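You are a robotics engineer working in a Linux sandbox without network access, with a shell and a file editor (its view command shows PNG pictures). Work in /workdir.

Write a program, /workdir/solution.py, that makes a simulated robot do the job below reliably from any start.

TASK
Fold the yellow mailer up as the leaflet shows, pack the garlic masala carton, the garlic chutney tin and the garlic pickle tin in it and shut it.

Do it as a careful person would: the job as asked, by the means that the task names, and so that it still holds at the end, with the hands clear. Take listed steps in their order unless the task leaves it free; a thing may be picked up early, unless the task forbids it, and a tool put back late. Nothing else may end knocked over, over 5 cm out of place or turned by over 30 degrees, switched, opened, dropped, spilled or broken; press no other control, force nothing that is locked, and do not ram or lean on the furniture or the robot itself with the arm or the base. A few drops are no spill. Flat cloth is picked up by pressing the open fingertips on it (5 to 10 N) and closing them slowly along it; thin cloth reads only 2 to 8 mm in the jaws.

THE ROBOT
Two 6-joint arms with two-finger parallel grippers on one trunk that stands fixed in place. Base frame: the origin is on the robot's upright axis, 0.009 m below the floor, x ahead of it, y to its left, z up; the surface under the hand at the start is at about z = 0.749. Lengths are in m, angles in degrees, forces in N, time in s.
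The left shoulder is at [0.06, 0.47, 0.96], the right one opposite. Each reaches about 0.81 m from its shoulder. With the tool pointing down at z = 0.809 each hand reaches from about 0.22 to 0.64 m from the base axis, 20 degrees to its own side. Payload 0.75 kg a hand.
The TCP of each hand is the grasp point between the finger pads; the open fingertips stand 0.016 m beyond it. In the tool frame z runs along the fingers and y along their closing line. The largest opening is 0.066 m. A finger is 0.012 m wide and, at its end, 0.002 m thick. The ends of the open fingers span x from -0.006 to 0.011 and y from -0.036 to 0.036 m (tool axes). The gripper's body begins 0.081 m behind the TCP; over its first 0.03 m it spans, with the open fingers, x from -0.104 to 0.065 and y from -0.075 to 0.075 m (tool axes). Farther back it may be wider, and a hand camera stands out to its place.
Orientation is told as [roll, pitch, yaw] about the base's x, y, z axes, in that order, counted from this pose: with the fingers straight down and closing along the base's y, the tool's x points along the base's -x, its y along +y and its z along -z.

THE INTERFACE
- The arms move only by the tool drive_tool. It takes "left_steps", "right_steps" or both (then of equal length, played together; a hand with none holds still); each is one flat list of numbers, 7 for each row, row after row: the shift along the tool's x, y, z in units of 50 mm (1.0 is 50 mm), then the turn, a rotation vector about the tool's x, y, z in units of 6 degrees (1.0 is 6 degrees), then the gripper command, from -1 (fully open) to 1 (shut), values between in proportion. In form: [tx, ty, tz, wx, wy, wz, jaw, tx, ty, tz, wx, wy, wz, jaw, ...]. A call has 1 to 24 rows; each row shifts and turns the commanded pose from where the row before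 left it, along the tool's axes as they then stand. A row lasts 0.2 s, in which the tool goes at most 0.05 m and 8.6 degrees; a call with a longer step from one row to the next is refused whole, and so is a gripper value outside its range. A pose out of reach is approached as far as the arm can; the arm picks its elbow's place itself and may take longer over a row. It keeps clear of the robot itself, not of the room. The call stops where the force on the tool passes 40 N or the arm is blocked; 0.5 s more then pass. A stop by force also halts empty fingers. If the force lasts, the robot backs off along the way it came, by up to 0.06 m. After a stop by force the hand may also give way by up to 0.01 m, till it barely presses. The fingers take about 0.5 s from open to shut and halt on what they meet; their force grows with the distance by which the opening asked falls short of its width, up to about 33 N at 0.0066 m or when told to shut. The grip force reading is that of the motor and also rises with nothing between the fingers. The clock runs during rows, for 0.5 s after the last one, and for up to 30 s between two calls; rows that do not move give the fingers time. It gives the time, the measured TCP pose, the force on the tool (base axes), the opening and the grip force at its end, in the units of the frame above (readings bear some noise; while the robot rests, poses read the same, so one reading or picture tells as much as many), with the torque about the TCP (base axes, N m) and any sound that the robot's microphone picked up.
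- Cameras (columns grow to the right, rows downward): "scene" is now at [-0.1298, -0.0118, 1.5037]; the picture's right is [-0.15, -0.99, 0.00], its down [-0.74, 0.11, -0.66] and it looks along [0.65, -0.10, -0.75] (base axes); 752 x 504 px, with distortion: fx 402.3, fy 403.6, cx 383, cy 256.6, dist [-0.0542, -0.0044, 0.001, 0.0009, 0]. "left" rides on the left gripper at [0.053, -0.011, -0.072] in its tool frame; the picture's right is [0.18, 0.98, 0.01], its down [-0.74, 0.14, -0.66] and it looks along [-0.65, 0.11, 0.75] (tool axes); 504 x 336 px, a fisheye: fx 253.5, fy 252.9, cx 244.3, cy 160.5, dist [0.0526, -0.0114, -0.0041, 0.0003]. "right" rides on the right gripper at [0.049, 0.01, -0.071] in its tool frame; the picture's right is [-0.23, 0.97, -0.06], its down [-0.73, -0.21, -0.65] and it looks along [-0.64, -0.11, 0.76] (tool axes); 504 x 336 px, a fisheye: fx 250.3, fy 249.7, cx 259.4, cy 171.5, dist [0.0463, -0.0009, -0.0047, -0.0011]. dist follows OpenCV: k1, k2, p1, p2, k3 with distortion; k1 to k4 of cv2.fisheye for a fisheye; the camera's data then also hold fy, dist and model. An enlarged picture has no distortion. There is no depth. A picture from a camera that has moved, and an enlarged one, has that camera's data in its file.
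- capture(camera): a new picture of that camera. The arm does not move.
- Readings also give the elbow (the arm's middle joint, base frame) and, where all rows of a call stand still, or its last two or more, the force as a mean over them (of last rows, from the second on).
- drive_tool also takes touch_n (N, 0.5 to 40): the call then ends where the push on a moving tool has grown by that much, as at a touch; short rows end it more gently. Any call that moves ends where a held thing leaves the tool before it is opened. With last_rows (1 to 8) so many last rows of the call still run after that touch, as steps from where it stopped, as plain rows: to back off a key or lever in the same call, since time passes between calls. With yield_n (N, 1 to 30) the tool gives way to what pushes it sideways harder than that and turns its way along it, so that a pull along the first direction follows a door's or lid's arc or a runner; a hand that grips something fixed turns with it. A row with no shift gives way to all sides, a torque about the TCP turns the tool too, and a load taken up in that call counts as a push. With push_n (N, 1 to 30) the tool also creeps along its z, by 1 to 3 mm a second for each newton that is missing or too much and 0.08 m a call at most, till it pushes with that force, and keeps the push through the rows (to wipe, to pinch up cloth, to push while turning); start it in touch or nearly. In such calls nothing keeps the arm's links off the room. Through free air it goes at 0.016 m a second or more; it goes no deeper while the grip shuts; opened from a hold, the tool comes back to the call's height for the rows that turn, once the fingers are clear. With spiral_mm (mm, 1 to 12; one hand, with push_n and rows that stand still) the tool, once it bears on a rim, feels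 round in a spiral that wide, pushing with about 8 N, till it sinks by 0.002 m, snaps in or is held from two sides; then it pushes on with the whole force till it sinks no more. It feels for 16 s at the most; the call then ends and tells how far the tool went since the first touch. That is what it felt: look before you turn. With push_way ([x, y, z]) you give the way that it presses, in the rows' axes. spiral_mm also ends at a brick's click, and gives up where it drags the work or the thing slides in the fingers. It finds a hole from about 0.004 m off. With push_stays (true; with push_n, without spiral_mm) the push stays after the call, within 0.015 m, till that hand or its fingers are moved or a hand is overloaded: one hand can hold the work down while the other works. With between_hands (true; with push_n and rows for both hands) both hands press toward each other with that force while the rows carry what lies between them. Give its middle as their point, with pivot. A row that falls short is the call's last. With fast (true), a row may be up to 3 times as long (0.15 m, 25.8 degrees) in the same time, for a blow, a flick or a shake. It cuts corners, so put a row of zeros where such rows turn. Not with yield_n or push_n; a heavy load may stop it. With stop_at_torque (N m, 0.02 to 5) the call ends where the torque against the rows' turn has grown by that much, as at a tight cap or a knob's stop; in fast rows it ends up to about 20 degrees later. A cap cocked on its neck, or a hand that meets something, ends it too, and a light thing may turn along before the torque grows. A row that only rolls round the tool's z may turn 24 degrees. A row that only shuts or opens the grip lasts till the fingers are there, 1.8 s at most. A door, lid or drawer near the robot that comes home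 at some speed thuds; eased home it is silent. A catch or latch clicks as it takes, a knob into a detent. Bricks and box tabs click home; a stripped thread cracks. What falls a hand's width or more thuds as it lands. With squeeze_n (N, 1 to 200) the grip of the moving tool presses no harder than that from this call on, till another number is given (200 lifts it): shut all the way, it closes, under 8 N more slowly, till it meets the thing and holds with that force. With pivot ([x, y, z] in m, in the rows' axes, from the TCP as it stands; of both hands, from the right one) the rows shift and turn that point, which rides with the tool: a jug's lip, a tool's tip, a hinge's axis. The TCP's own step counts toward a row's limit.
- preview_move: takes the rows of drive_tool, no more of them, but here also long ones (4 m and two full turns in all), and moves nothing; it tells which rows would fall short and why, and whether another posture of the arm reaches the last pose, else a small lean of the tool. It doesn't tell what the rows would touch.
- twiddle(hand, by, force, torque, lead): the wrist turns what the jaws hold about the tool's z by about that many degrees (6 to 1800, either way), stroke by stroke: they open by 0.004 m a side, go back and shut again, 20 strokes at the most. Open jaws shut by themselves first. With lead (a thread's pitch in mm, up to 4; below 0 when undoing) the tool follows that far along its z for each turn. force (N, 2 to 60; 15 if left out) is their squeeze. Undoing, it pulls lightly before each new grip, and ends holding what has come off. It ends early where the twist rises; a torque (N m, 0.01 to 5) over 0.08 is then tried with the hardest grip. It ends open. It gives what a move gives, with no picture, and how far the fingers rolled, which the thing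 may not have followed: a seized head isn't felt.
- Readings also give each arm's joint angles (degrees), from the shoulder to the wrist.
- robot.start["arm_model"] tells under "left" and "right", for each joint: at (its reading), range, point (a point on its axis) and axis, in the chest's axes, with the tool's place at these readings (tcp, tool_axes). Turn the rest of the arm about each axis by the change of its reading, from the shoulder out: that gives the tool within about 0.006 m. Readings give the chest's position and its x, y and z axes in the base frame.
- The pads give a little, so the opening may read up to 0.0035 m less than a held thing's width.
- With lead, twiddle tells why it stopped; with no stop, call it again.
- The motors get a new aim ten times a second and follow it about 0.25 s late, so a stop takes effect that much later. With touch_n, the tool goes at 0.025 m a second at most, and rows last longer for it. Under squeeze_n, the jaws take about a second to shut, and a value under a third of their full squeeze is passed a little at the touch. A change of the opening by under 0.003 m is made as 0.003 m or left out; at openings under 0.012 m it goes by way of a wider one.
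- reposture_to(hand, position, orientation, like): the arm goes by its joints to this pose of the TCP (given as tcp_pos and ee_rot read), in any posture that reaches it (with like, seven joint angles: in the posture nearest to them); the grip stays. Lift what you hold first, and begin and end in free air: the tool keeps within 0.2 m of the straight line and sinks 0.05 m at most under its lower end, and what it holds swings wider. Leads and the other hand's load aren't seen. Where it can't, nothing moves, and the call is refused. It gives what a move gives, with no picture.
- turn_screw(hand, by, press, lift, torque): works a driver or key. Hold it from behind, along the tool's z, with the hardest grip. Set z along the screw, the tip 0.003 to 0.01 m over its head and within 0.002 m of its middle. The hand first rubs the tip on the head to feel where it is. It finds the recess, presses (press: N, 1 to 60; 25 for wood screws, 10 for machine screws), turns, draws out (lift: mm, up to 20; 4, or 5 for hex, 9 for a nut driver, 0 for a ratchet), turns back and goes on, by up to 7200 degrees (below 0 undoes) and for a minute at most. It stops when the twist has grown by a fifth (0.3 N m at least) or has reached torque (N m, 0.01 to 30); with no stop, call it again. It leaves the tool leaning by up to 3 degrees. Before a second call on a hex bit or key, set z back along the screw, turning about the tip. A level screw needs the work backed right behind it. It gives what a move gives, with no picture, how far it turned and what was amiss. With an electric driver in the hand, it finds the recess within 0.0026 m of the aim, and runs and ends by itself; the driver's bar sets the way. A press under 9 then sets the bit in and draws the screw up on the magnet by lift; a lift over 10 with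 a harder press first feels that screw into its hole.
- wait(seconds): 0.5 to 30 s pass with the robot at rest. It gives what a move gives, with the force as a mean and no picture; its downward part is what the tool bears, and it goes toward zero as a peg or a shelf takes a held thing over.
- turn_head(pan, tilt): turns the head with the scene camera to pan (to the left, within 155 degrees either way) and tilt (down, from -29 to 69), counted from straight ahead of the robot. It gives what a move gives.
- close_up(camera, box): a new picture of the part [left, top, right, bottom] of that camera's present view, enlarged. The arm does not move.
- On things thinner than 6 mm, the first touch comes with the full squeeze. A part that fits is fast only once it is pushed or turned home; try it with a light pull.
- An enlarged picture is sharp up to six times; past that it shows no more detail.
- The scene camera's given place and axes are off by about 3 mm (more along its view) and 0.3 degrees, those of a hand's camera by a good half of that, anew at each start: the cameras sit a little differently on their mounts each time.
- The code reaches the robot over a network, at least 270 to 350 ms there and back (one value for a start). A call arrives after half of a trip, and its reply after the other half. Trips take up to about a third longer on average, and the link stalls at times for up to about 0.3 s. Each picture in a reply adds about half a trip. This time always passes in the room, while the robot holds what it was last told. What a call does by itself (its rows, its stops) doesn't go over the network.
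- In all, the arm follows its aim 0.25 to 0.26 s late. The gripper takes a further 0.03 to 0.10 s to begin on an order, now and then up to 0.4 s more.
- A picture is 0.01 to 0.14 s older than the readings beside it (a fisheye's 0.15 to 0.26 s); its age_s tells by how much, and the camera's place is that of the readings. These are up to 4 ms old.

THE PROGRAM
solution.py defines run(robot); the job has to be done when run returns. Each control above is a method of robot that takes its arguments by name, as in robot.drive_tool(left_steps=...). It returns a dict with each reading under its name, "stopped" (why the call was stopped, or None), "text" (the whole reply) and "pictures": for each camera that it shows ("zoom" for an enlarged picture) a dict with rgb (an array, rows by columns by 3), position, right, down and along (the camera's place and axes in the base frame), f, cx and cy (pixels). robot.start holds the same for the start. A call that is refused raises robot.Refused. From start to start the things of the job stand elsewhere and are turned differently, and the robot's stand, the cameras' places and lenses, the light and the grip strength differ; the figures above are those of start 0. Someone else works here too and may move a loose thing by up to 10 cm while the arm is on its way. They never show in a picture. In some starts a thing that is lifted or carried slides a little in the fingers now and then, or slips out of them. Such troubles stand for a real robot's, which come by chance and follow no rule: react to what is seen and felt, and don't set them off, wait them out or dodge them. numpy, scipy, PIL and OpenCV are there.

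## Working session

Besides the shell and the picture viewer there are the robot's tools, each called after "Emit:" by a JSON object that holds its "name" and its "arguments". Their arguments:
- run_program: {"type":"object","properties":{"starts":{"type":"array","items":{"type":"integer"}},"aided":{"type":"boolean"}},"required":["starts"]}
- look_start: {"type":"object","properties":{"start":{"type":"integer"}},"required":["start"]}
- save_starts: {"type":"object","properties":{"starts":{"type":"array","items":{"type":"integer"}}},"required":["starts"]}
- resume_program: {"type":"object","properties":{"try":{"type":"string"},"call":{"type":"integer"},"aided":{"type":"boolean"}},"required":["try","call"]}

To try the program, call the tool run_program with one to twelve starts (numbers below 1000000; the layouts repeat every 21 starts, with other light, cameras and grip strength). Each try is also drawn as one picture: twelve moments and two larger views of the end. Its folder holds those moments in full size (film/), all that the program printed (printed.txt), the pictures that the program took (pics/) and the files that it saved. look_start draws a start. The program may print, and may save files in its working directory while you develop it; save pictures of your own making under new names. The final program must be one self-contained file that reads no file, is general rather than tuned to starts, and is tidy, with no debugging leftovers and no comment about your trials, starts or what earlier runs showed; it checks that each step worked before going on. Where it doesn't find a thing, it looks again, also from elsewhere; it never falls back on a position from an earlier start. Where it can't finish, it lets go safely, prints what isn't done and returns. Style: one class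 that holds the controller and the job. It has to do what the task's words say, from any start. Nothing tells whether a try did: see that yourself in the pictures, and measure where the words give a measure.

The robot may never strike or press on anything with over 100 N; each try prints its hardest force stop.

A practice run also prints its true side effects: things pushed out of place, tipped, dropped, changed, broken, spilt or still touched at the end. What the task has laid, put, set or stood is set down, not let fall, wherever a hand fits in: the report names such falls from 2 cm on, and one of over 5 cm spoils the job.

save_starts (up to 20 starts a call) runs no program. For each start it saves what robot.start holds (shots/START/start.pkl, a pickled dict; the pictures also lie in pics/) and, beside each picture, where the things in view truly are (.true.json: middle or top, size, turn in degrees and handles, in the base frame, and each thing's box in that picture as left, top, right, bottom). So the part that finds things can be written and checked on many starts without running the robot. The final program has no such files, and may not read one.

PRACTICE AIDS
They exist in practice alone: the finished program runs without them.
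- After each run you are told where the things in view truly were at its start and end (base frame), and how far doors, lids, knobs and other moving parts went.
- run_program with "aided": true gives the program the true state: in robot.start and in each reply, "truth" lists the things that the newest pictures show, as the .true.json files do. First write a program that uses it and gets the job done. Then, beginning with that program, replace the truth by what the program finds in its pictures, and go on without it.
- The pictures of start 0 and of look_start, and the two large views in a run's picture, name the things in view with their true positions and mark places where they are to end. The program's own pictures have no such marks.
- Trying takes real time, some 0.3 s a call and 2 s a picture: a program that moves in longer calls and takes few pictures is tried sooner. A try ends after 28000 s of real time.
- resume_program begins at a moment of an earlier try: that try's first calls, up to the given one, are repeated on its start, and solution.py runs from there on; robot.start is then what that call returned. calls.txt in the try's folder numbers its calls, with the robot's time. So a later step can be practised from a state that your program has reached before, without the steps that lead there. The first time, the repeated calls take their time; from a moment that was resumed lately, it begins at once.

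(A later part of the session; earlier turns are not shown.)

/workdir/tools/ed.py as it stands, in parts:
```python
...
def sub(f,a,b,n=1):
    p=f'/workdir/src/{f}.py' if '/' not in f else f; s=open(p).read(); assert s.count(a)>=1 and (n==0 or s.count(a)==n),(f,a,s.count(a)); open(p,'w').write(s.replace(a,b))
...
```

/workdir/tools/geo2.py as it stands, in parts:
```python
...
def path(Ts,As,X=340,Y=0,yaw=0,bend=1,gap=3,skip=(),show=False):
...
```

```bash
cd /workdir && cat src/d_goods.py
```

```text
    # ------------------------------------------------------------------ the table and the goods

    def from_above(self, view, image, centre, half, height):
        """An image of the view, laid on a level plane, and the places of its cells."""
        axes = [np.arange(c - r, c + r, max(half) / 200) for c, r in zip(centre, half)]
        places = np.stack(np.meshgrid(*axes, self.mailer[2, 3] + height), -1)[:, :, 0]
        return sample(np.float32(image), project(view, places)), places

    @staticmethod
    def patches(mask, places):
        """Convex outlines and areas of the patches of a mask from above."""
        cell, mask = places[0, 1, 0] - places[0, 0, 0], np.uint8(mask)
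        for kind, size in ((cv2.MORPH_CLOSE, 3), (cv2.MORPH_OPEN, 4)):
            mask = cv2.morphologyEx(mask, kind, np.ones((int(size / cell) * 2 + 1,) * 2))
        contours = cv2.findContours(mask, cv2.RETR_EXTERNAL, cv2.CHAIN_APPROX_SIMPLE)[0]
        return [(places[tuple(cv2.convexHull(contour)[:, 0].T[::-1])],
                 cv2.contourArea(contour) * cell ** 2) for contour in contours]

    def find_table(self):
        """The table runs along its wood's grain and comes at least as near as the blank."""
        red, _ = self.from_above(self.scene, self.scene["rgb"][..., 0], (480, 0), (220, 480), 0)
        dy, dx = np.gradient(cv2.GaussianBlur(np.log(np.nan_to_num(red) + 10), (0, 0), 1.5))
        grain = cv2.blur(np.dstack([dx * dx - dy * dy, 2 * dx * dy]), (21, 21))
        votes, bins = np.histogram(bearing(grain[..., 0], grain[..., 1]) / 2, 50, (-50, 50))
        square = pose(self.mailer[:3, 3], rot("z", bins[votes.argmax()] + 1))
        blank = apply(inv(square) @ self.mailer, self.points)
        self.table = square @ pose((blank[:, 0].min(), 0, 0))

    def find_leaflet(self):
        """The leaflet's foot is the long near edge of the white patch behind the blank."""
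        centre = self.mailer[:3, 3]
        white, places = self.from_above(self.scene, self.scene["rgb"].min(2),
                                        centre[:2] + [400, 0], (250, 480), 0)
        behind = abs(norm(places - centre, axis=2) - 445) < 115
        mask = white > np.nanpercentile(white[behind], [15, 97]).mean()
        feet = [(norm(b - a), (a + b) / 2, bearing(*(rot("z", 90) @ (b - a))[:2]))
                for hull, area in self.patches(mask, places) if area > 15000
                for a, b in zip(hull, np.roll(hull, -1, 0))]
        feet = [foot for foot in feet if abs(foot[2]) < 50 and norm(foot[1] - centre) < 560]
        if feet:
            _, middle, direction = max(feet, key=lambda foot: foot[0])
            self.leaflet = pose(middle, rot("z", direction))

    def work_place(self, h, x, y, yaw, flat=False):
        """A pose for the mailer near the wished one, on the table and short of the leaflet."""
        place = pose((x, y * SIDE[h], self.mailer[2, 3]), rot("z", yaw * SIDE[h]))
        bearers = [(x, y * side, 0) for x, y in ((-60, 100), (-25, 165)) for side in (1, -1)]
        shift = max(0, -apply(inv(self.table) @ place, bearers)[:, 0].min())
        if flat and self.leaflet is not None:
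            shift = min(shift, -apply(inv(self.leaflet) @ place, self.points)[:, 0].max() - 12)
        return pose(self.table[:3, 0] * shift) @ place

    def spot(self, name, view, centre, half):
        """Note a good's place and direction, if the picture shows it in that area."""
        channel, (*size, height) = GOODS[name][:2]
        rgb = cv2.GaussianBlur(np.float32(view["rgb"]), (0, 0), 0.8) + 8
        own, places = self.from_above(view, rgb[..., channel], centre, half, height - 1.5)
        tint = np.log(own / sample(np.delete(rgb, channel, 2).max(2), project(view, places)))
        if channel == 0:  # wood is reddish itself
            tint -= np.median(np.r_[tint[tint > 0.1], np.zeros(tint.size // 12)]) + 0.25
        eye, found = view["pose"][:3, 3], []
        for level, glare in ((0, np.inf), (0.12, np.inf), (0.25, np.inf), (0, 215), (0, 195)):
            for hull, area in self.patches((tint > level) | (own > glare), places):
                foot = eye + (hull - eye) * (1 + height / (eye[2] - hull[0, 2]))
                top, both = cv2.intersectConvexConvex(*np.float32([hull[:, :2], foot[:, :2]]))
                if top > 400 and area < 8000:
                    middle, sides, yaw = cv2.minAreaRect(both)
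                    colour = np.nanpercentile(tint[norm(places[..., :2] - middle, axis=2) < 35], 92)
                    if min(sides) > 14 and max(sides) < 100 and colour > max(0.22, level + 0.12):
                        doubt = 20 + abs(np.sort(sides) - size).sum() + 8 * (glare < np.inf)
                        found.append((colour ** 2 / doubt, middle, sides, yaw))
        if found:
            _, middle, sides, yaw = max(found)
            across = sides[0] < sides[1]
            if max(sides) < 1.25 * min(sides) and name in self.goods:
                across = cos(2 * (yaw - heading(self.goods[name]))) < 0
            self.goods[name] = pose((*middle, self.mailer[2, 3] - 1.5), rot("z", yaw + 90 * across))
        return bool(found)

    def find_goods(self, *names):
        """Look for goods with the head's camera, then with the hands' along the deck."""
        self.home(LEFT, RIGHT)
        view = self.picture("scene")
        missing = [name for name in names if not self.spot(name, view, (480, 0), (300, 600))
                   or self.goods[name][0, 3] < DECK[0] + 65]
        for y in (400, 200):
            for h in SIDE:
                if missing:
                    above = hand((320, y, self.mailer[2, 3] + 270), spin=-170, lean=25)
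                    self.go(h, self.at(h, above, OPEN, mailer=np.eye(4)))
                    view = self.picture(h)
                    missing = [name for name in missing
                               if not self.spot(name, view, (300, y * SIDE[h]), (200, 220))]
                    self.home(h)
        if missing:
            raise RuntimeError(f"the {missing[0]} is not to be seen")

    @staticmethod
    def before(tips, up=0):
        """The pose from which a grasp is aimed."""
        return pose((0, 0, up)) @ tips @ pose((10, 0, -60))

    def grasp(self, name, place, leans):
        """The most comfortable grasp of a good: its margin, the hand and the fingertips' pose."""
        options = []
        h = LEFT if place[1, 3] > 0 else RIGHT
        for lean in leans:
            for yaw in range(0, 360, 180 if name == CARTON else 20):
                tips = place @ pose(axes=rot("z", yaw)) @ hand((0, 0, 9), spin=180, lean=lean)
                margin = min(self.margin(h, stage)
                             for stage in (tips, self.before(tips), self.before(tips, 40)))
                ease = min(margin, 12) - abs(lean) / 10 - abs(self.solve(h, tips, 1)[5] + 70) / 60
                options.append((ease, margin, h, tips))
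        return max(options, key=lambda option: option[0])[1:]

    def take(self, name, leans):
        """Pick a good up across its width, aiming by the hand's camera; gives the hand."""
        for _ in range(8):
            margin, h, tips = self.grasp(name, self.goods[name], leans)
            if margin < 1:
                self.rake(h, name)
                continue
            self.go(h, (self.before(tips, 40), OPEN))
            for _ in range(4):
                self.move({h: (self.before(tips), OPEN, np.zeros(3))}, free=True)
                last = self.goods[name]
                if not self.spot(name, self.picture(h), last[:2, 3], (140, 140)):
                    break
                now = self.goods[name]
                twist = ((heading(now) - heading(last) + 90) % 180 - 90) * (name == CARTON)
                tips = nudge(np.r_[(now - last)[:3, 3], 0, 0, twist], last[:3, 3]) @ tips
                if self.margin(h, tips) < -2 or abs(self.solve(h, tips) - self.want[h]).max() > 70:
                    break
                if norm((now - last)[:3, 3]) < 8 and abs(twist) < 12:
                    self.move({h: (tips @ pose((0, 0, -26)), OPEN, np.zeros(3))}, free=True)
                    self.move({h: (tips, OPEN, np.zeros(3))}, step=9, free=True)
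                    self.move({h: self.by(h, gap=0)}, still=3, squeeze_n=12)
                    if self.has_good(h):
                        return h
                    self.move({h: self.by(h, gap=OPEN)}, still=2)
            self.move({h: self.by(h, (0, 0, 60))})
            self.find_goods(name)
        raise RuntimeError(f"the {name} cannot be picked up")

    def rake(self, h, name):
        """Draw a good that is too far off to be grasped toward the arm's shoulder."""
        place = self.goods[name][:3, 3]
        outward = pose(place, rot("z", bearing(*(place - SHOULDER[h])[:2])))
        way = [(outward @ hand((x, 0, z), lean=50), 36, np.zeros(3))
               for x, z in ((20, 100), (62, 45), (62, 9), (-20, 9), (-10, 9), (-10, 100))]
        if self.margin(h, way[2][0], 36) < -2:
            raise RuntimeError(f"the {name} is out of reach")
        self.go(h, way[0])
        self.move({h: way[1:]}, step=12)
        self.find_goods(name)

    def has_good(self, h):
        return self.width(h) > 12

    def put_down(self, h):
        """Open the fingers a little and draw them off the good."""
        self.move({h: self.by(h, gap=min(OPEN, self.width(h) + 7))}, still=3)
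        self.move({h: self.by(h, (0, 0, 30))}, step=8, squeeze_n=200)

    def set_aside(self, names, areas):
        """Set the goods aside that lie in these areas: (pose, length, right edge, left edge)."""
        def room(points):
            local = [(*apply(inv(place), points).T, *sizes) for place, *sizes in areas]
            return np.min([np.max([x - length, right - y, y - left], 0)
                           for x, y, _, length, right, left in local], 0)

        def handy(place, name):
            return self.grasp(name, place, GOODS[name][3:])[0] > 4

        grid = np.array([(x, y, self.mailer[2, 3] - 1.5)
                         for x in range(280, 690, 15) for y in range(-540, 541, 15)])
        x, y, _ = apply(inv(self.table), grid).T
        grid = grid[(x > 45) & (abs(y + 40) < 560) & (room(grid) > 42)]
        if self.leaflet is not None:
            x, y, _ = apply(inv(self.leaflet), grid).T
            grid = grid[(x < -110) | (abs(y) > 330)]
        for name in [*names] * 3:
            place = self.goods[name]
            if room(place[:3, 3]) > 25 and handy(place, name):
                continue
            h = self.take(name, (0, -15, -30, -45, 20))
            place, grip = self.goods[name], self.tips(h)
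            here = place[:3, 3]
            others = [good[:3, 3] for other, good in self.goods.items() if other != name]
            free = grid[norm(grid[:, None] - others, axis=2).min(1) > 90]
            motions = (nudge(np.r_[point - here, 0, 0, twist], here)
                       for point in free[np.argsort(norm(free - here, axis=1))]
                       for twist in (0, 35, -35, 70, -70))
            motion = next((motion for motion in motions
                           if all(self.margin(h, blend(grip, motion @ grip, share)) > 5 * share
                                  for share in np.arange(1, 0, -0.1))
                           and handy(motion @ place, name)), np.eye(4))
            self.move({h: [(pose((0, 0, 36)) @ tips, 0, np.zeros(3))
                           for tips in (grip, motion @ grip)]}, step=18, free=True)
            if self.has_good(h):
                self.move({h: self.by(h, (0, 0, -37))}, step=8)
                self.put_down(h)
            self.move({h: self.by(h, (0, 0, 60))})
            self.find_goods(name)

    def stow(self, h, name):
        """Set the held good down in the tray, where the wings and the flap will miss it."""
        def at(x, y, z):
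            return self.mailer @ hand((x, y, z + 10.5), spin=180, lean=lean), 0, np.zeros(3)

        _, _, (ahead, side), lean = GOODS[name]
        half, taken = self.width(h) / 2 + 1, self.by(h)
        self.move({h: self.by(h, (0, 0, 80))})
        lifted = self.want[h]
        self.swing({h: [self.solve(h, at(-25, 280 * SIDE[h], 85)[0])]})
        if not self.look():
            self.swing({h: [lifted]})
            self.move({h: taken}, step=10)
            self.put_down(h)
            return self.move({h: self.by(h, (0, 0, 60))})
        y = side * (58 - half)
        land, stay = {1: (52 - half, 60 - half), 0: (4, 4), -1: (half - 58, half - 51)}[ahead]
        if self.has_good(h):
            self.move({h: [at(-20, y, 85), at(np.clip(land, -20, 12), y, 70), at(land, y, 33)]},
                      step=20, free=True)
        if self.has_good(h):
            self.move({h: [at(land, y, -1), at(stay, y, -1)]}, step=5)
            self.put_down(h)
        self.move({h: self.by(h, (-12, 0, 65))})
        self.leave(h)
        return self.look()

    def pack(self, name):
        for _ in range(5):
            self.relocate(self.work_place(LEFT, 345, 0, 0))
            self.find_goods(name)
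            if (abs(apply(inv(self.mailer), self.goods[name][:3, 3]))[:2] < [55, 80]).all():
                return
            self.set_aside([name], [(self.mailer, 999, -225, 225)])
            self.stow(self.take(name, GOODS[name][3:]), name)
        raise RuntimeError(f"the {name} is not in the mailer")
```

```bash
cd /workdir && cat src/e_fold.py
```

```text
    # ------------------------------------------------------------------ moves on the card

    def hold(self, h, spots, tilts, z=0, gap=56, force=11, spin=-90):
        """Hold the mailer down with the open fingers' tips, at the first spot within reach."""
        def at(choice, height, out=0, push=0):
            x, y, tilt = choice
            tips = hand((x - out / 10, y + out, z + height), tilt, spin=spin)
            return self.at(h, tips, gap, (0, 0, -push))

        for _ in range(5):
            best = max(((*spot, tilt) for spot in spots for tilt in tilts),
                       key=lambda choice: min(self.margin(h, at(choice, 10)[0], gap), 4))
            self.go(h, at(best, 125 - z, 200 - best[1]))
            if self.look():
                self.move({h: [at(best, 100 - z, 8), at(best, 25)]}, free=True)
                self.move({h: at(best, 11)}, free=True)
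                self.move({h: [at(best, 4), at(best, 4, 0, force)]}, step=3)
                if self.look():
                    return
                self.leave(h)
        raise RuntimeError("the mailer does not stay under the hand")

    def leave(self, h):
        """Take a hand up off the mailer and out to its own side."""
        _, y, z = apply(inv(self.mailer), self.tips(h)[:3, 3])
        up, out = max(25, 90 - z), max(30, 215 - y * SIDE[h])
        self.move({h: self.by(h, (0, 0, 10))}, step=5)
        self.move({h: [self.by(h, (0, 0, up)), self.by(h, (-10, out, up + 40))]})

    def grab_wall(self, h):
        """Hold the finished tray by a side wall, leaning as far off the lid as the deck allows."""
        def at(shift, gap=34, push=0):
            return self.at(h, hand(np.add((-40, 94.7, 42), shift), lean=lean), gap, (0, 0, -push))

        for _ in range(6):
            if self.on_wall == h:
                return self.look()
            for lean in range(30, 0, -4):
                if self.margin(h, at(0)[0], 0) > 4:
                    break
            self.go(h, at((-10, 70, 80)))
            if self.look():
                self.move({h: at((-10, 0, 40))}, free=True)
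                self.move({h: at(0)})
                self.move({h: at(0, 0)}, still=3, squeeze_n=200)
                self.on_wall = h
                if 6 < self.width(h) < 13:
                    self.move({h: at(0, 0, 8)})
                else:
                    self.free_wall()
        raise RuntimeError("the tray's wall cannot be grasped")

    def free_wall(self):
        h, self.on_wall = self.on_wall, None
        self.move({h: self.by(h)})
        self.move({h: self.by(h, gap=30)}, still=2)
        self.move({h: [self.by(h, (-12, 0, 40)), self.by(h, (-10, 140, 80))]})

    def lift_edge(self, h, name, x, y, radius, top, force):
        """Bend a flat panel up by the friction of the shut fingers on its free edge.

        The other hand, which holds the mailer down, pushes back.
        """
        def at(angle, out, up, push=0):
            tips = self.at(h, hand((x, y + radius * cos(angle) + out, radius * sin(angle) + up), 7))
            return tips[0], 0, push * unit((holder - tips[0])[:3, 3] * [1, 1, 0])

        def stroke(way, step):
            self.move({h: way, other: [(holder, self.gap[other], press - 0.8 * push)
                                       for _, _, push in way]}, step)

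        other = OTHER[h]
        holder, press = self.tips(other), self.force[other]
        for depth, more in ((4, 0), (4.5, 0.5), (3.5, 1), (5, -0.5), (2.5, 0.5), (6, 1.5), (4, 0)):
            start, push = self.slope(h, name), force + more
            self.go(h, at(0, 25, 70))
            self.move({h: at(0, 10, 20)}, free=True, squeeze_n=200)
            self.move({h: at(0, 9, 5)}, free=True)
            self.move({h: at(0, 9, -depth)}, step=3)
            landed = apply(self.tool(h, self.joints(h)), TIP)[2] - self.mailer[2, 3]
            angles = np.linspace(0, top, 6)[1:]
            if start < 4:
                stroke([at(0, 2, landed - 1, push)], 2)
                stroke([at(0, 0, landed + 4, push)], 1)
                stroke([at(angle, min(angle / 20, 2), landed, np.interp(angle, (36, 60), (push, 2)))
                        for angle in angles], 3)
            else:
                stroke([at(0, 2, landed - 1), at(0, -8, landed + 4)], 1.5)
                stroke([at(angle, -8, 0) for angle in angles], 3)
            stroke([at(top / 2, 4, 0), at(top / 2, 25, 5), at(top / 2, 45, 55)], 12)
            self.look(h, **{name: (0, 76)})
            if self.slope(h, name) > 17:
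                return
        raise RuntimeError(f"the {h} {name} does not come up off the table")

    def pinch(self, h, name, point, toward, bend=1, spin=0, gap=40, back=50, **angles):
        """Take a panel by its faces, coming along its plane; angles bend it as the jaws shut."""
        grip, angles = hand((*point, 0), 90, toward, spin), {**self.angles(h), **angles}
        now, held = frame(name, self.angles(h)) @ grip, frame(name, angles) @ grip

        def at(off, up=0, opening=gap):
            x, y, z = apply(now, (0, 0, -off))
            z = up + max(z, 4 + abs(held[2, 1]) * gap / 2)
            return self.at(h, pose((x, y, z), held[:3, :3]), opening)

        self.go(h, at(back + 15, 25), bend)
        self.move({h: at(back)}, free=True)
        self.move({h: [at(25), at(0)]}, step=14)
        self.move({h: at(0, 0, 8)}, still=1, squeeze_n=200)
        self.move({h: self.at(h, held)}, still=2)
        self.pinched[h] = name, grip
        if self.has_card(h):
            self.expect(h, **angles)
        return self.has_card(h)

    def regrip(self, h, name, point, toward):
        """Slide the jaws along the card that they hold, and pinch it at another point."""
        if self.has_card(h):
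            self.pinched[h] = name, hand((*point, 0), 90, toward)
            held = frame(name, self.angles(h)) @ self.pinched[h][1]
            self.move({h: self.by(h, gap=16)}, still=1)
            self.move({h: self.at(h, held @ pose((0, 0, -10)), 16)}, step=10, free=True)
            self.move({h: self.at(h, held, 8)}, step=4, still=1)
            self.move({h: self.at(h, held)}, still=2)

    def has_card(self, h):
        return 0.8 < self.width(h) < 6

    def turn(self, h, mailer=None, hold=0, **goal):
        """Bend creases to these angles by the pinched panel, and slide the mailer to a pose."""
        if not self.has_card(h):
            return
        (name, grip), start = self.pinched[h], self.angles(h)
        mailer = self.mailer if mailer is None else mailer
        count = np.ceil(max([steps_between(self.mailer, mailer, 12, 4),
                             *(abs(goal[key] - start[key]) / 5 for key in goal)]))
        way = []
        for share in np.arange(1, count + 1) / count:
            angles = {key: a + (goal.get(key, a) - a) * share for key, a in start.items()}
            way.append(self.at(h, frame(name, angles) @ grip,
                               mailer=blend(self.mailer, mailer, share)))
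        self.move({h: way}, step=12, turn=8)
        self.mailer = mailer
        self.expect(h, **goal)
        if hold:
            self.wait(hold)

    def release(self, h, gap=30, back=60, away=(0, 40, 50)):
        self.move({h: self.by(h, gap=gap)}, still=1)
        self.move({h: self.by(h, (0, 0, 8), back)}, step=15)
        self.move({h: self.by(h, away)})

    def relocate(self, place, near=(25, 8)):
        """Slide the mailer to a pose, unless it is near it: by a side wall, or else by a wing."""
        for _ in range(3):
            if steps_between(self.mailer, place, *near) < 1:
                return
            h = RIGHT if heading(self.mailer) + heading(place) > self.mailer[1, 3] / 3 else LEFT
            if self.angles(h)["inner"] > 70:
                self.grab_wall(h)
                tips = inv(self.mailer) @ self.tips(h)
                self.move({h: [(blend(self.mailer, place, share) @ tips, 0, np.zeros(3))
                               for share in (0, 0.5, 1)]}, step=10, turn=3)
                self.mailer = place
                self.free_wall()
            else:
                self.pinch(h, "wing", (205, 120), 30, gap=30)
                self.turn(h, place)
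                self.release(h, away=(0, 90, 20))
            self.look()

    # ------------------------------------------------------------------ the steps of the job

    def survey(self):
        """Find the mailer, the table and the leaflet, and calibrate both arms on the blank."""
        self.home(LEFT, RIGHT)
        self.find_blank()
        self.find_table()
        self.find_leaflet()
        for h in SIDE:
            self.calibrate(h)

    def ear_reach(self, h):
        tips = frame("back_ear", {"back": 9, "back_ear": 45}) @ hand((103, 120, 0), 90, 60)
        q = self.solve(h, self.at(h, tips)[0], -1)
        return min(*(q - JOINT_RANGE[0]), *(JOINT_RANGE[1] - q))

    def make_room(self):
        front, back = sorted(SIDE, key=self.ear_reach)
        flat, middle = self.work_place(back, 340, 20, 5, True), self.work_place(front, 340, 0, 0)
        beside = sorted((-155 * SIDE[back], 250 * SIDE[back]))
        self.find_goods(*GOODS)
        self.set_aside(GOODS, [
            (self.mailer, 270, *beside), (flat, 280, *beside), (flat, 65, -235, 235),
            (self.work_place(front, 395, 70, -24), 65,
             *sorted((-235 * SIDE[front], 290 * SIDE[front]))),
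            (middle, 999, -235, 235), (middle, 30, -325, 325)])

    def raise_wall(self, h, wall):
        """Fold the back or the front wall up, with one of its ears as a handle."""
        ahead, ear = (1 if wall == "back" else -1), wall + "_ear"
        places = [self.work_place(h, 340, 20, 5, True),
                  self.work_place(OTHER[h] if wall == "back" else h, 395, 70, -24),
                  self.work_place(h, 340, 0, 0)]
        start, end = places[:2] if wall == "back" else places[1:]
        for _ in range(4):
            if wall == "front":
                self.relocate(start)
            spots = [(90, 90), (160, 70)] if self.angles(h)["back"] < 10 else []
            self.hold(OTHER[h], [*spots, (10 * ahead, 153), (10 * ahead, 195)], (14, 27, 36))
            if self.slope(h, ear) < 17:
                self.lift_edge(h, ear, 88 * ahead, 95, 56, 57, 4)
            now, far = self.angles(h), wall == "back" and self.ear_reach(h) < 1
            raised = {wall: max(now[wall], 4.5 + 4.5 * ahead),
                      ear: max(now[ear], 49.5 - 4.5 * ahead - 0.6 * now[wall])}
            self.pinch(h, ear, (103 * ahead, 120),
                       *((115, 1) if far else (96 - 36 * ahead, -ahead)), **raised)
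            self.leave(OTHER[h])
            self.home(OTHER[h])
            if wall == "back":
                self.turn(h, start)
            if not far:
                self.turn(h, **{wall: 70, ear: 20})
                self.turn(h, **{wall: 110, ear: 0})
                self.turn(h, **{wall: 140, ear: -24})
                self.turn(h, end)
                self.turn(h, hold=15, **{wall: 148})
                self.turn(h, **{wall: 86, ear: 5})
            self.release(h)
            self.look(h, **{wall: (0, 100)})
            if self.angles(h)[wall] > 72:
                return
        raise RuntimeError(f"the {wall} wall does not stay up")

    def fold_ears(self, h):
        self.relocate(self.work_place(h, 340, 0, 0))
        self.hold(OTHER[h], [(0, 153)], [27])
        for ear in ("back_ear", "front_ear"):
            for top in (136, 142, 148):
                wall = self.angles(h)["back"]
                if ear == "back_ear":
                    self.pinch(h, ear, (101, 128), 58, -1, back=55)
                    self.turn(h, back_ear=40)
                    self.turn(h, back_ear=70, back=min(wall, 75))
                else:
                    self.pinch(h, ear, (-101, 125), 180, back=40)
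                self.turn(h, hold=15, **{ear: top})
                self.turn(h, **{ear: 82})
                self.turn(h, back=wall)
                self.release(h, back=35, away=(-10, 50, 50))
                self.look(h, **{ear: (-8, 100)})
                if self.angles(h)[ear] > 68:
                    break
            else:
                raise RuntimeError(f"the {h} {ear} does not stay folded in")
        self.leave(OTHER[h])

    def crease_side(self, h):
        """Soften the creases at the foot and the top of an outer wall.

        The jaws reach over the inner wall's own crease, lest it give way instead of the top one.
        """
        self.relocate(self.work_place(h, 340, 0, 0))
        self.hold(OTHER[h], [(-14, 42)], [12], gap=28, spin=-135)
        for _ in range(4):
            if self.slope(h, "inner") < 17:
                self.lift_edge(h, "inner", 0, 165, 63, 76, 3.5)
            top = max(self.slope(h, "inner"), 42) - self.angles(h)["outer"]
            self.pinch(h, "inner", (-5, 210), 100, back=45, top=top, inner=0)
            self.turn(h, outer=45, top=30)
            self.turn(h, hold=3, outer=80, top=10)
            self.turn(h, outer=48, top=25)
            self.regrip(h, "top", (-10, 164.5), 110)
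            self.turn(h, hold=8, outer=28, top=74)
            self.turn(h, outer=34, top=46)
            held = self.has_card(h)
            self.release(h, gap=22, back=75, away=(0, 60, 10))
            self.look(h, outer=(0, 80), inner=(-20, 40))
            if held and self.angles(h)["outer"] > 20:
                return self.leave(OTHER[h])
        raise RuntimeError(f"the {h} outer wall does not come up")

    def gather(self, h):
        """Draw the front and the back wall upright, by pressing on the ears of one side."""
        now = self.angles(h)

        def at(share, up, push=0):
            angles = {**now, **{wall: now[wall] + (91 - now[wall]) * share
                                for wall in ("back", "front")}}
            ends = []
            for ear, ahead in (("back_ear", 1), ("front_ear", -1)):
                rim = np.array([(ahead * np.interp(y, (95, 127, 151), (121.5, 119, 106)), y, 0)
                                for y in range(100, 150)])
                nearest = abs(apply(frame(ear, now), rim)[:, 0] - 33 * ahead).argmin()
                ends.append(apply(frame(ear, angles), rim[nearest]))
            y = unit(ends[0] - ends[1])
            x = unit(np.cross(y, [0, -sin(5), -cos(5)]))
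            tips = pose(np.mean(ends, 0) + [0, 0, up], np.c_[x, y, np.cross(x, y)])
            return self.at(h, tips, norm(ends[0] - ends[1]) - 2, (0, 0, -push))

        self.move({h: at(0, 30)}, free=True)
        self.move({h: at(0, 10)}, free=True)
        self.move({h: [at(0, 1), at(0, -2, 8)]}, step=3)
        for share in (0.5, 1):
            self.move({h: at(share, -3, 8)}, still=1)

    def rolling(self, h, outer, curl, push=0, shift=(0, 0, 0)):
        """The target at which the leading finger lies on a side wall that is rolled so far."""
        top, slope = min(90, 0.85 * curl), outer + curl
        panel = frame("inner", {"outer": outer, "top": top, "inner": curl - top})
        tilt = np.interp(slope, (90, 150, 185, 230), (30, 26, 24, 0))
        point = apply(panel, (-16, np.interp(slope, (150, 200), (210, 216)), -2))
        if slope < 73:
            point = apply(panel, (-16, 228, -1.5)) + [0, 1 - 18 * cos(73), -18 * sin(73)]
        gap = min(62, (102 - point[1]) / cos(tilt)) if slope > 175 else 62
        force = push * np.array([0, -sin(max(slope, 73)) * (slope < 180), cos(max(slope, 73))])
        return self.at(h, hand(point + shift, tilt, lean=17) @ pose((0, gap / 2, 0)), gap, force)

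    def astride(self, h, z, gap=0, push=0, y=94.7, tilt=0):
        """The target at which the fingers stand on both sides of a side wall."""
        return self.at(h, hand((-16, y, z), tilt, lean=18), gap, (0, 0, -push))

    def close_wall(self, h):
        """Squeeze a rolled wall flat and work its tabs home; true if it was flat already.

        Rocking the hand shifts the inner wall up or down against the outer one.
        """
        def rock(*stages, **options):
            self.move({h: [self.astride(h, z, 0, push, tilt=tilt) for z, push, tilt in stages]},
                      step=2, turn=1.5, still=3, **options)

        clicks = self.clicks
        self.move({h: self.astride(h, 14)}, still=4, squeeze_n=8)
        stayed = self.width(h) < 12
        rock((14, 0, 0), squeeze_n=200)
        for z in range(17, 23):
            if self.width(h) > 11:
                rock((z, 0, 7), (12, 4, 0))
        for stroke in range(5):
            if stroke == 0 or self.clicks < clicks + 2:
                rock((11, 8, 5), squeeze_n=8)
                rock((11, 8, 5), squeeze_n=200)
                rock((11, 8, -5))
        rock((11, 5, 0))
        return stayed

    def roll_side(self, h):
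        """Roll a side wall up and in over the ears, till its tabs click into the base."""
        other, clicks = OTHER[h], self.clicks
        if self.angles(other)["inner"] > 70:
            self.hold(other, [(-25, 95)], [14], 62.5, gap=40, force=6)
        else:
            self.go(other, self.at(other, hand((-15, 200, 125), 5, spin=-90), 60))
            self.look()
            self.gather(other)
        now = self.angles(h)
        start = now["outer"], now["top"] + now["inner"], 0
        self.go(h, self.rolling(h, *start, (0, 40, 50)))
        self.move({h: self.rolling(h, *start, (0, 25, 0))}, free=True)
        stages = [start, (70, 56, 1), (84, 70, 1.5), (88, 88, 2), (89, 105, 3), (90, 125, 3),
                  (90, 145, 2), (90, 168, 0)]
        self.move({h: [self.rolling(h, *stage) for a, b in zip(stages, stages[1:])
                       for stage in np.linspace(a, b, 4)]}, step=6)
        self.expect(h, outer=90, top=90, inner=90, back=89, front=89, back_ear=90, front_ear=90)
        for attempt in range(3):
            locked = self.close_wall(h) and attempt or self.clicks >= clicks + 2
            if locked:
                self.leave(other)
            self.move({h: self.astride(h, 12, 36, y=90)}, still=2)
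            self.move({h: self.astride(h, 80, 36, y=90)})
            self.leave(h)
            if locked:
                self.hold(h, [(-25, 93)], [1], 62.5, gap=40, force=19)
                self.wait(4)
                self.leave(h)
                return self.look()
            self.look()
            self.move({h: [self.astride(h, z, OPEN, y=76) for z in (110, 80)]}, free=True)
            self.move({h: [self.astride(h, 30, OPEN, y=74), self.astride(h, 14, 26, y=89)]}, step=6)
        raise RuntimeError(f"the {h} inner wall's tabs do not click home")

    def fold_wing(self, h):
        self.relocate(self.work_place(RIGHT, 362, 0, -7 * (1 - SIDE[h])), (16, 5))
        self.grab_wall(OTHER[h])
        for top in (152, 156, 160):
            self.pinch(h, "wing", (213, 125), 0, gap=26, back=45)
            self.turn(h, hold=15, wing=top)
            self.turn(h, wing=90)
            self.release(h, gap=24, back=45, away=(0, 110, 20))
            self.look(h, flap=(-24, 12), wing=(0, 110))
            if self.angles(h)["wing"] > 80:
                break
        else:
            raise RuntimeError(f"the {h} wing does not stay folded in")
        if h == LEFT:
            self.free_wall()

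    def fold_flap(self):
        self.grab_wall(LEFT)
        for _ in range(3):
            self.pinch(RIGHT, "flap", (287, 45), 48, spin=180, gap=30)
            self.turn(RIGHT, hold=10, flap=100)
            self.turn(RIGHT, flap=56)
            self.release(RIGHT, gap=24, away=(0, 50, 50))
            self.look(flap=(-20, 80))
            if self.angles(RIGHT)["flap"] > 40:
                return
        raise RuntimeError("the tuck flap does not stay bent")

    def cupping(self, lid, flap, radius, lean, slack=0, push=0, up=0):
        """The target at which one finger lies on the tuck flap and the other behind the lid."""
        angles = {"back": 90, "lid": lid, "flap": flap}
        point = apply(frame("flap", angles), (244.8 + radius, 20, -1.5))
        gap = min(OPEN, (radius * sin(flap) + 1.5 - 1.5 * cos(flap) + slack) / cos(lid - lean))
        tips = pose(point, rot("y", -lean)) @ hand((gap / 2, 0, up), 21, spin=-90)
        return self.at(RIGHT, tips, gap, (0, 0, -push))

    def pressing(self, lid, lean=0, gap=60, push=3):
        """The target at which the fingertips lie on the lid near its front edge."""
        point = apply(frame("lid", {"back": 90, "lid": lid}), (210, 20, -1.5))
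        tips = pose(point, rot("y", -lean)) @ hand((-gap / 2, 0, 0), 18, spin=-90)
        return self.at(RIGHT, tips, gap, (0, 0, -push))

    def shut_lid(self):
        """Squeeze the flap against the lid, lower both into the tray and press the lid home."""
        def cup(*stages):
            self.move({RIGHT: [self.cupping(*stage) for a, b in zip(stages, stages[1:])
                               for stage in np.linspace(a, b, 5)]}, step=4)

        self.grab_wall(LEFT)
        lid, flap = self.angles(RIGHT)["lid"], self.angles(RIGHT)["flap"]
        self.go(RIGHT, self.at(RIGHT, hand((0, 200, 250), 21, spin=-90), 60))
        for up in (30, 8):
            self.move({RIGHT: self.cupping(lid, flap, 46, lid, 20, 0, up)}, free=True)
        cup((lid, flap, 46, lid, 14, 0), (0, 75, 46, 0, 10, 1), (0, 95, 46, 0, 5, 3),
            (0, 115, 44, 0, 3, 4), (0, 132, 42, 0, 0, 3), (0, 147, 42, 0, 0, 0))
        self.free_wall()
        cup((0, 147, 42, 0, 0, 4), (15, 147, 42, 15, 0, 8), (30, 147, 42, 30, 0, 8),
            (45, 145, 42, 38, 0, 5), (60, 135, 37, 37, 0, 4), (72, 112, 33, 36, 0, 4))
        self.move({RIGHT: [self.pressing(74, 20, 48), self.pressing(77)]}, step=4, turn=4)
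        for _ in range(3):
            self.move({RIGHT: [self.pressing(84, push=4), self.pressing(90, push=6),
                               self.pressing(91, push=14)]}, step=3, still=5)
            self.leave(RIGHT)
            self.wait(5)
            self.expect(RIGHT, lid=90, flap=90)
            self.look(lid=(30, 94))
            if self.angles(RIGHT)["lid"] > 86:
                return
            self.move({RIGHT: self.pressing(self.angles(RIGHT)["lid"] - 25, push=0)}, free=True)
        raise RuntimeError("the lid does not stay shut")

    def steps(self):
        second, first = sorted(SIDE, key=self.ear_reach)
        return [("setting the goods aside", self.make_room),
                ("raising the back wall", self.raise_wall, first, "back"),
                ("raising the front wall", self.raise_wall, second, "front"),
                *((f"folding the {h} ears in", self.fold_ears, h) for h in (second, first)),
                *(step for h in (first, second)
                  for step in ((f"raising the {h} outer wall", self.crease_side, h),
                               (f"rolling the {h} inner wall in", self.roll_side, h))),
                *((f"packing the {name}", self.pack, name) for name in GOODS),
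                *((f"folding the {h} wing", self.fold_wing, h) for h in SIDE),
                ("folding the tuck flap", self.fold_flap),
                ("shutting the lid", self.shut_lid)]

    def let_go(self):
        """Open both hands a little and take them clear."""
        self.on_wall = None
        for h in SIDE:
            if norm(self.joints(h)[:3] - HOME) > 5:
                if abs(self.joints(h) - self.want[h]).max() > 10:
                    self.restart(h)
                self.move({h: self.by(h, gap=min(OPEN, self.width(h) + 16))}, still=3)
                self.move({h: self.by(h, (0, 0, 10), 45)}, step=8)
                self.leave(h)
                self.home(h)

    def run(self):
        """Do the steps in their order; one that fails is begun anew with the hands clear."""
        todo, troubles = [("the whole job", self.survey)], 0
        while todo and troubles < 3:
            name, step, *arguments = todo[0]
            try:
                step(*arguments)
                todo = self.steps() if step == self.survey else todo[1:]
            except (RuntimeError, self.robot.Refused) as trouble:
                print(f"Trouble with {name}: {trouble}.")
                troubles += 1
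                with suppress(RuntimeError, self.robot.Refused):
                    self.let_go()
        if todo:
            print(f"Not done: {', '.join(step[0] for step in todo)}.")
        try:
            self.let_go()
        except (RuntimeError, self.robot.Refused) as trouble:
            print(f"The hands are not clear: {trouble}.")

def run(robot):
    MailerJob(robot).run()
```

```bash
cd /workdir && cat tools/debug.py tools/build.py tools/lg.sh tools/ed.py tools/tr.py tools/dryall.sh
```

```text
# ======================= debug layer =======================
import pickle, time, traceback, sys, zlib, base64
np.set_printoptions(precision=1, suppress=True, linewidth=220)
TN={'back wall':'back','front wall':'front','lid':'lid','tuck flap':'flap','back ear':'back_ear','front ear':'front_ear','lid wing':'wing','outer wall':'outer','wall top':'top','inner wall':'inner'}
SH=['_','b','f','l','k','Lw','Rw','Lbe','Rbe','Lfe','Rfe','Lo','Ro','Lt','Rt','Li','Ri']
LOG=open('log.txt','w',buffering=1)
class Counted:
    def __init__(s,r,n): s.r=r; s.n=n; s.start=r.start; s.Refused=r.Refused; s.last=r.start; s.t=0
    def __getattr__(s,k):
        def f(**kw):
            s.last=o=getattr(s.r,k)(**kw); s.n+=1; s.t=o.get('clock',s.t)
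            if o.get('stopped') or o.get('heard') or any(w in o['text'] for w in('out of reach','held thing')):
                print(f'{s.n}   !!',where(),o.get('stopped'),o.get('heard'),*[l[:200] for l in o['text'].split('\n') if 'out of reach' in l],file=LOG)
            return o
        return f
def where():
    f=sys._getframe(1); o=[]
    while f:
        if f.f_code.co_qualname.startswith('MailerJob.') and f.f_code.co_name not in('run','move','play','send','swing','zoom','picture'): o.append(f'{f.f_code.co_name}:{f.f_lineno-f.f_code.co_firstlineno}')
        f=f.f_back
    return '.'.join(o[::-1])
def truth_of(T):
    F=np.full(len(PARTS),np.nan); M=None; G={}
    for t in T or []:
        n=t['name']
        if n=='yellow mailer': M=np.r_[np.array(t['centre'])*1e3,(t['yaw']+270)%360-180,t.get('tilt',0)]
        elif n.startswith('garlic'): G[n[7:]]=np.r_[np.array(t['centre'])*1e3,t['yaw'],t.get('tilt',0)]
        elif n.startswith('yellow mailer') and 'now' in t: F[part(TN[n[14:].replace('left ','').replace('right ','')],-1 if 'right' in n else 1)]=t['now']
    return M,F,G
class Debug(MailerJob):
    def log(s,*a): print(s.robot.n,f'{s.robot.t:.0f}s',*a,file=LOG)
    def state(s):
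        d={k:v for k,v in s.__dict__.items() if k not in('robot','map','points','outward','owner','cut')}; d['n']=s.robot.n
        d['reply']={k:v for k,v in s.reply.items() if k not in('pictures','arm_model','truth')}
        if s.scene: d['scene']={k:v for k,v in s.scene.items() if k not in('rgb','yellow')}
        return d
    def picture(s,camera,box=None):
        v=super().picture(camera,box)
        with open('views.pkl','ab') as f: pickle.dump(dict(state=s.state(),cam=camera if box is None else 'zoom',where=where(),view={k:x for k,x in v.items() if k not in('rgb','yellow')},truth=s.robot.last.get('truth')),f)
        return v
    def align(s,*a):
        o=super().align(*a); s.met=o[2]; return o
    def versus(s):
        M,F,G=truth_of(s.robot.last.get('truth')); est=np.r_[s.mailer[:3,3],heading(s.mailer)]
        return f'M{est}'+(f' err{est-M[:4]}'+(f' TILT{M[4]}' if M[4]>1 else '') if M is not None else '')+' '+' '.join(f'{n}{a:.0f}'+('' if np.isnan(b) or abs(a-b)<1.5 else f'({b:.0f}{"!!"*int(abs(a-b)>6)})') for n,a,b in zip(SH,s.folds,F) if abs(a)>2.5 or abs(b)>2.5)
    def look(s,h=LEFT,height=0,**u):
        s.args=(h,height,u)
        try: o=super().look(h,height,**u)
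        except RuntimeError:
            s.log('LOOK FAILED',where(),f'met{s.met:.2f}',s.versus())
            if not CHEAT or height: raise
            o=True
        else: s.log('look',where(),o,f'met{s.met:.2f}',s.versus())
        if CHEAT:
            M,F,G=truth_of(s.robot.last.get('truth')); bad=abs(s.folds-F)>6; s.folds[bad]=F[bad]
            if M is not None and norm(M[:2]-s.mailer[:2,3])>18: s.mailer=pose([*M[:2],s.mailer[2,3]],rot('z',M[3])); s.log('CHEAT pose')
        return o
    def spot(s,name,*a):
        o=super().spot(name,*a); G=truth_of(s.robot.last.get('truth'))[2].get(name)
        s.log('spot',where(),name,o and np.r_[s.goods[name][:2,3],heading(s.goods[name])].round(),'true',G); return o
    def sighting(s,h,*a):
        o=super().sighting(h,*a); s.log('sight',h,f'met{s.met:.2f}',o and difference(s.camera(h,o['joints'],np.eye(4)),o['tool'])); return o
    def calibrate(s,h): super().calibrate(h); s.log('errors',h,s.errors[h].ravel())
    def pinch(s,h,name,*a,**k):
        o=super().pinch(h,name,*a,**k); s.log('pinch',h,name,o,f'{s.width(h):.1f}'); return o
    def anchor(s,h):
        d=lambda: difference(forward(h,s.want[h])[0],s.reading(h)); a=d()
        try: super().anchor(h)
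        except s.robot.Refused as e: s.log('ANCHOR REFUSED',where(),a,e); raise
        if '.go:' not in where() and 'calibrate' not in where(): s.log('ANCHOR',where(),h,a,d())
    def play(s,plan,**k):
        o=super().play(plan,**k); w=where()
        if any(t in w for t in TRACE):
            if SNAP: s.zoom(30)
            s.log('   >',w,*[f'{h[0]} w{s.width(h):.1f} off{(apply(s.tool(h,s.joints(h)),TIP)-s.tips(h)[:3,3])@s.mailer[:3,:3]} F{norm(s.reply[h+"_ft_force"]):.0f}' for h in plan[0]],s.versus() if SNAP else '')
        return o
    def survey(s):
        if STATE:
            s.__dict__.update(pickle.loads(zlib.decompress(base64.b64decode(STATE)))); s.robot.n=s.n; s.scene['yellow']=np.zeros((504,752))
            if not s.__dict__.get('raw'): s.adrift=set(); s.raw=1; s.droop={h:d-[0,.55,.3,0,0,0] for h,d in s.droop.items()}
        else:
            s.done=0; s.raw=1; s.order=None; super().survey(); s.log('table',heading(s.table),s.table[:3,3],'leaflet',s.leaflet is not None and (s.leaflet[:2,3],heading(s.leaflet))); s.mark()
    def mark(s): pickle.dump(s.state(),open(f'state_{s.done}.pkl','wb')); s.log('MARK',s.done)
    def steps(s):
        s.order=s.order or [(n,f.__name__,*a) for n,f,*a in super().steps()]
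        def do(n,f,*a): s.log('STEP',n); getattr(s,f)(*a); s.done+=1; s.mark()
        return [(str(k+1),do,*st) for k,st in enumerate(s.order) if s.done<=k<UNTIL]
def run(robot):
    try: Debug(Counted(robot,0)).run()
    except Exception: traceback.print_exc(file=LOG); print(traceback.format_exc()[-500:])
"""build.py [final] | [cheat] [snap] [trace=a,b] [until=N] [from=RUN:MARK]"""
import sys,glob,pickle,zlib,base64
A=dict((a.split('=')+[1])[:2] for a in sys.argv[1:])
s=''.join(open(f).read().rstrip('\n')+'\n\n' for f in sorted(glob.glob('/workdir/src/?_*.py'))).rstrip('\n')+'\n'
if 'final' not in A:
    st=None
    if 'from' in A:
        r,m=A['from'].split(':'); f=glob.glob(f'/workdir/runs/{r}*/state_{m}.pkl'); assert len(f)==1,f; b=open(f[0],'rb').read(); st=base64.b64encode(zlib.compress(b)); print('resume',f[0].split('/')[-2],'call',pickle.loads(b)['n'])
    s+=f"\nCHEAT={'cheat' in A}; SNAP={'snap' in A}; TRACE={A['trace'].split(',') if 'trace' in A else []}; UNTIL={A.get('until',99)}; STATE={st}\n"+open('/workdir/tools/debug.py').read()
compile(s,'s','exec'); open('/workdir/solution.py','w').write(s)
# lg.sh run start [grep]  -> compact log
sed -E 's/array//g; s/np.float64//g; s/\. / /g; s/\.([],])/\1/g; s/ +/ /g; s/\(the readings are from after the stop\)//; s/; the commanded pose.*//; s/stopped in row [0-9]+ //; s/the force on the tool passed its limit at//; s/make_room:[0-9]+\.//; s/\[ /[/g' /workdir/runs/$1_start$2/log.txt | grep -E "${3:-.}" | cut -c1-${W:-200}
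import re
def sub(f,a,b,n=1):
    p=f'/workdir/src/{f}.py' if '/' not in f else f; s=open(p).read(); assert s.count(a)>=1 and (n==0 or s.count(a)==n),(f,a,s.count(a)); open(p,'w').write(s.replace(a,b))
def meth(f,name,new):
    """replace a method (up to the next def/decorator/section)"""
    p=f'/workdir/src/{f}.py'; s=open(p).read(); m=re.search(rf'^    def {name}\(.*?(?=^    def |^    @|^    # ---|^def |\Z)',s,re.S|re.M); assert m,name
    open(p,'w').write(s[:m.start()]+(new.strip('\n')+'\n\n' if new.strip() else '')+s[m.end():])
"""tr.py run regex folds : true angles at snaps"""
exec(open('/workdir/tools/rp.py').read())
run,pat,names=sys.argv[1:4]; L={}
for l in open(glob.glob(f'/workdir/runs/{run}')[0]+'/log.txt'):
    w=l.split()
    if w and w[0].isdigit():
        if '!!'==w[1]: L[int(w[0])+.5]='!! '+' '.join(w[3:])[:60]
        elif '>'==w[2]: L[int(w[0])]=re.sub(r'\s+',' ',' '.join(w[4:]).split(' M[')[0]).replace('[ ','[')
M0=None; last=0
for v in views(run):
    if v['cam']=='zoom' and re.search(pat,v['where']):
        M,F,G=truth_of(v['truth']); M0=M if M0 is None else M0
        print(v['n'],v['where'].split(':',1)[1][:18],L.get(v['n'],''),'M',(M-M0)[[0,1,3,4]].round().astype(int) if M is not None else '',*[f'{n}{a:.0f}' for n,a in zip(SH,F) if re.fullmatch(names,n) and abs(a)>2],*[x for k,x in L.items() if k%1 and last<k<v['n']])
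    last=v['n']
export OMP_NUM_THREADS=1; cd /workdir
python tools/dry.py "range(10)" > /tmp/d0.txt & python tools/dry.py "range(10,20)" > /tmp/d1.txt; wait
cat /tmp/d0.txt /tmp/d1.txt | sed -E 's/ \| (fold_ears.turn|crease_side.turn|roll_side|roll_side.leave) hands [0-9]*//g; s/ \| shut_lid(.cup)? r j3 11//g; s/~[lr]  8 \| //g; s/\] 0/]/g; s/\. +/ /g' | cut -c1-400
```

```bash
cd /workdir && export OMP_NUM_THREADS=1 && python - <<'E'
import sys; sys.path.insert(0,'tools')
from ed import *
sub('e_fold','''{trouble}.")

def run(robot):''','''{trouble}.")


def run(robot):''')
E
tail -8 src/e_fold.py; python tools/build.py && time bash tools/dryall.sh
```

```text
        try:
            self.let_go()
        except (RuntimeError, self.robot.Refused) as trouble:
            print(f"The hands are not clear: {trouble}.")


def run(robot):
    MailerJob(robot).run()
0 1425s [347 -0.] c->[610 285.] | m->[ 415 -435.] | shut_lid.cup r sing 11 | shut_lid r sing 12
1 1471s [345 0.] p->[ 520 -330.] | c->[535 375.] | raise_wall.pinch.go r roll 6 | roll_side r sing 10,hands 20,l sing 10 | shut_lid.cup r sing 10 | shut_lid r sing 10
2 1480s [345 0.] c->[ 610 -285.] | m->[ 535 -375.] | roll_side l sing 10,hands 20,r sing 10 | shut_lid.cup r sing 10 | shut_lid r sing 10
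3 1484s [345 0.] p->[ 505 -390.] | c->[ 400 -435.] | m->[340 375.] | raise_wall.pinch.go l roll 4 | raise_wall.pinch l roll 5 | roll_side l sing 11,hands 20,r sing 11 | shut_lid.cup r sing 10 | shut_lid r sing 11
4 1465s [345 0.] c->[ 610 -285.] | m->[ 460 -405.] | roll_side l sing 10,hands 20,r sing 10 | shut_lid.cup r sing 10 | shut_lid r sing 10
5 1449s [345 0.] c->[610 285.] | raise_wall.pinch r rail masa 4 | roll_side r sing 10,hands 20,l sing 10 | shut_lid.cup r sing 9 | shut_lid r sing 9
6 1486s [345 0.] p->[ 610 -285.] | m->[ 670 -360.] | roll_side l sing 11,hands 20,r sing 11 | shut_lid.cup r sing 10 | shut_lid r sing 11
7 1461s [345 0.] c->[ 610 -285.] | m->[ 460 -405.] | roll_side l sing 12,hands 20,r sing 12 | shut_lid.cup r sing 11 | shut_lid r sing 11
8 1521s [345 0.] p->[385 375.] | RAKE masala carton 0 | make_room.set_aside.take r roll -5,r sing 0 | m->[ 670 -405.] | roll_side l sing 10,hands 20,r sing 10 | shut_lid.cup r sing 10 | shut_lid r sing 10
9 1490s [345 0.] c->[ 430 -420.] | m->[ 610 -285.] | roll_side l sing 12,hands 20,r sing 12 | shut_lid.cup r sing 11 | shut_lid r sing 11
10 1468s [345 0.] p->[ 610 -285.] | c->[ 580 -375.] | roll_side l sing 10,hands 20,r sing 10 | shut_lid.cup r sing 10 | shut_lid r sing 10
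11 1479s [345 0.] p->[ 670 -285.] | m->[310 375.] | roll_side l sing 10,hands 20,r sing 10 | shut_lid.cup r sing 10 | shut_lid r sing 10
12 1493s [345 0.] p->[ 445 -375.] | c->[430 420.] | m->[ 520 -450.] | roll_side r sing 11,hands 20,l sing 11 | shut_lid.cup r sing 10 | shut_lid r sing 11
13 1500s [345 0.] p->[ 610 -285.] | c->[ 640 -375.] | m->[385 420.] | roll_side l sing 11,hands 20,r sing 11 | shut_lid.cup r sing 10 | shut_lid r sing 11
14 1485s [345 0.] p->[ 430 -420.] | make_room.set_aside r roll 5 | make_room.set_aside.put_down r roll 5 | c->[ 325 -465.] | roll_side l sing 10,hands 20,r sing 10 | shut_lid.cup r sing 10 | shut_lid r sing 10
15 1471s [345 0.] p->[ 370 -375.] | c->[565 360.] | raise_wall.pinch.go r roll 6 | raise_wall.turn r rail masa 5 | roll_side r sing 12,hands 20,l sing 12 | shut_lid.cup r sing 11 | shut_lid r sing 11
16 1499s [345 0.] p->[ 610 -285.] | c->[ 535 -375.] | m->[355 405.] | roll_side l sing 11,hands 20,r sing 11 | shut_lid.cup r sing 10 | shut_lid r sing 11
17 1498s [345 0.] p->[ 430 -420.] | c->[ 535 -435.] | m->[505 330.] | roll_side l sing 10,hands 20,r sing 10 | shut_lid.cup r sing 10 | shut_lid r sing 10
18 1473s [345 0.] p->[295 375.] | m->[ 535 -390.] | roll_side l sing 11,hands 20,r sing 11 | shut_lid.cup r sing 10 | shut_lid r sing 11
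19 1466s [345 0.] p->[ 430 -330.] | c->[ 580 -345.] | raise_wall.pinch.go r roll 6 | roll_side r sing 11,hands 20,l sing 11 | shut_lid.cup r sing 10 | shut_lid r sing 11
real	1m14.404s
user	2m21.785s
sys	0m4.056s
```

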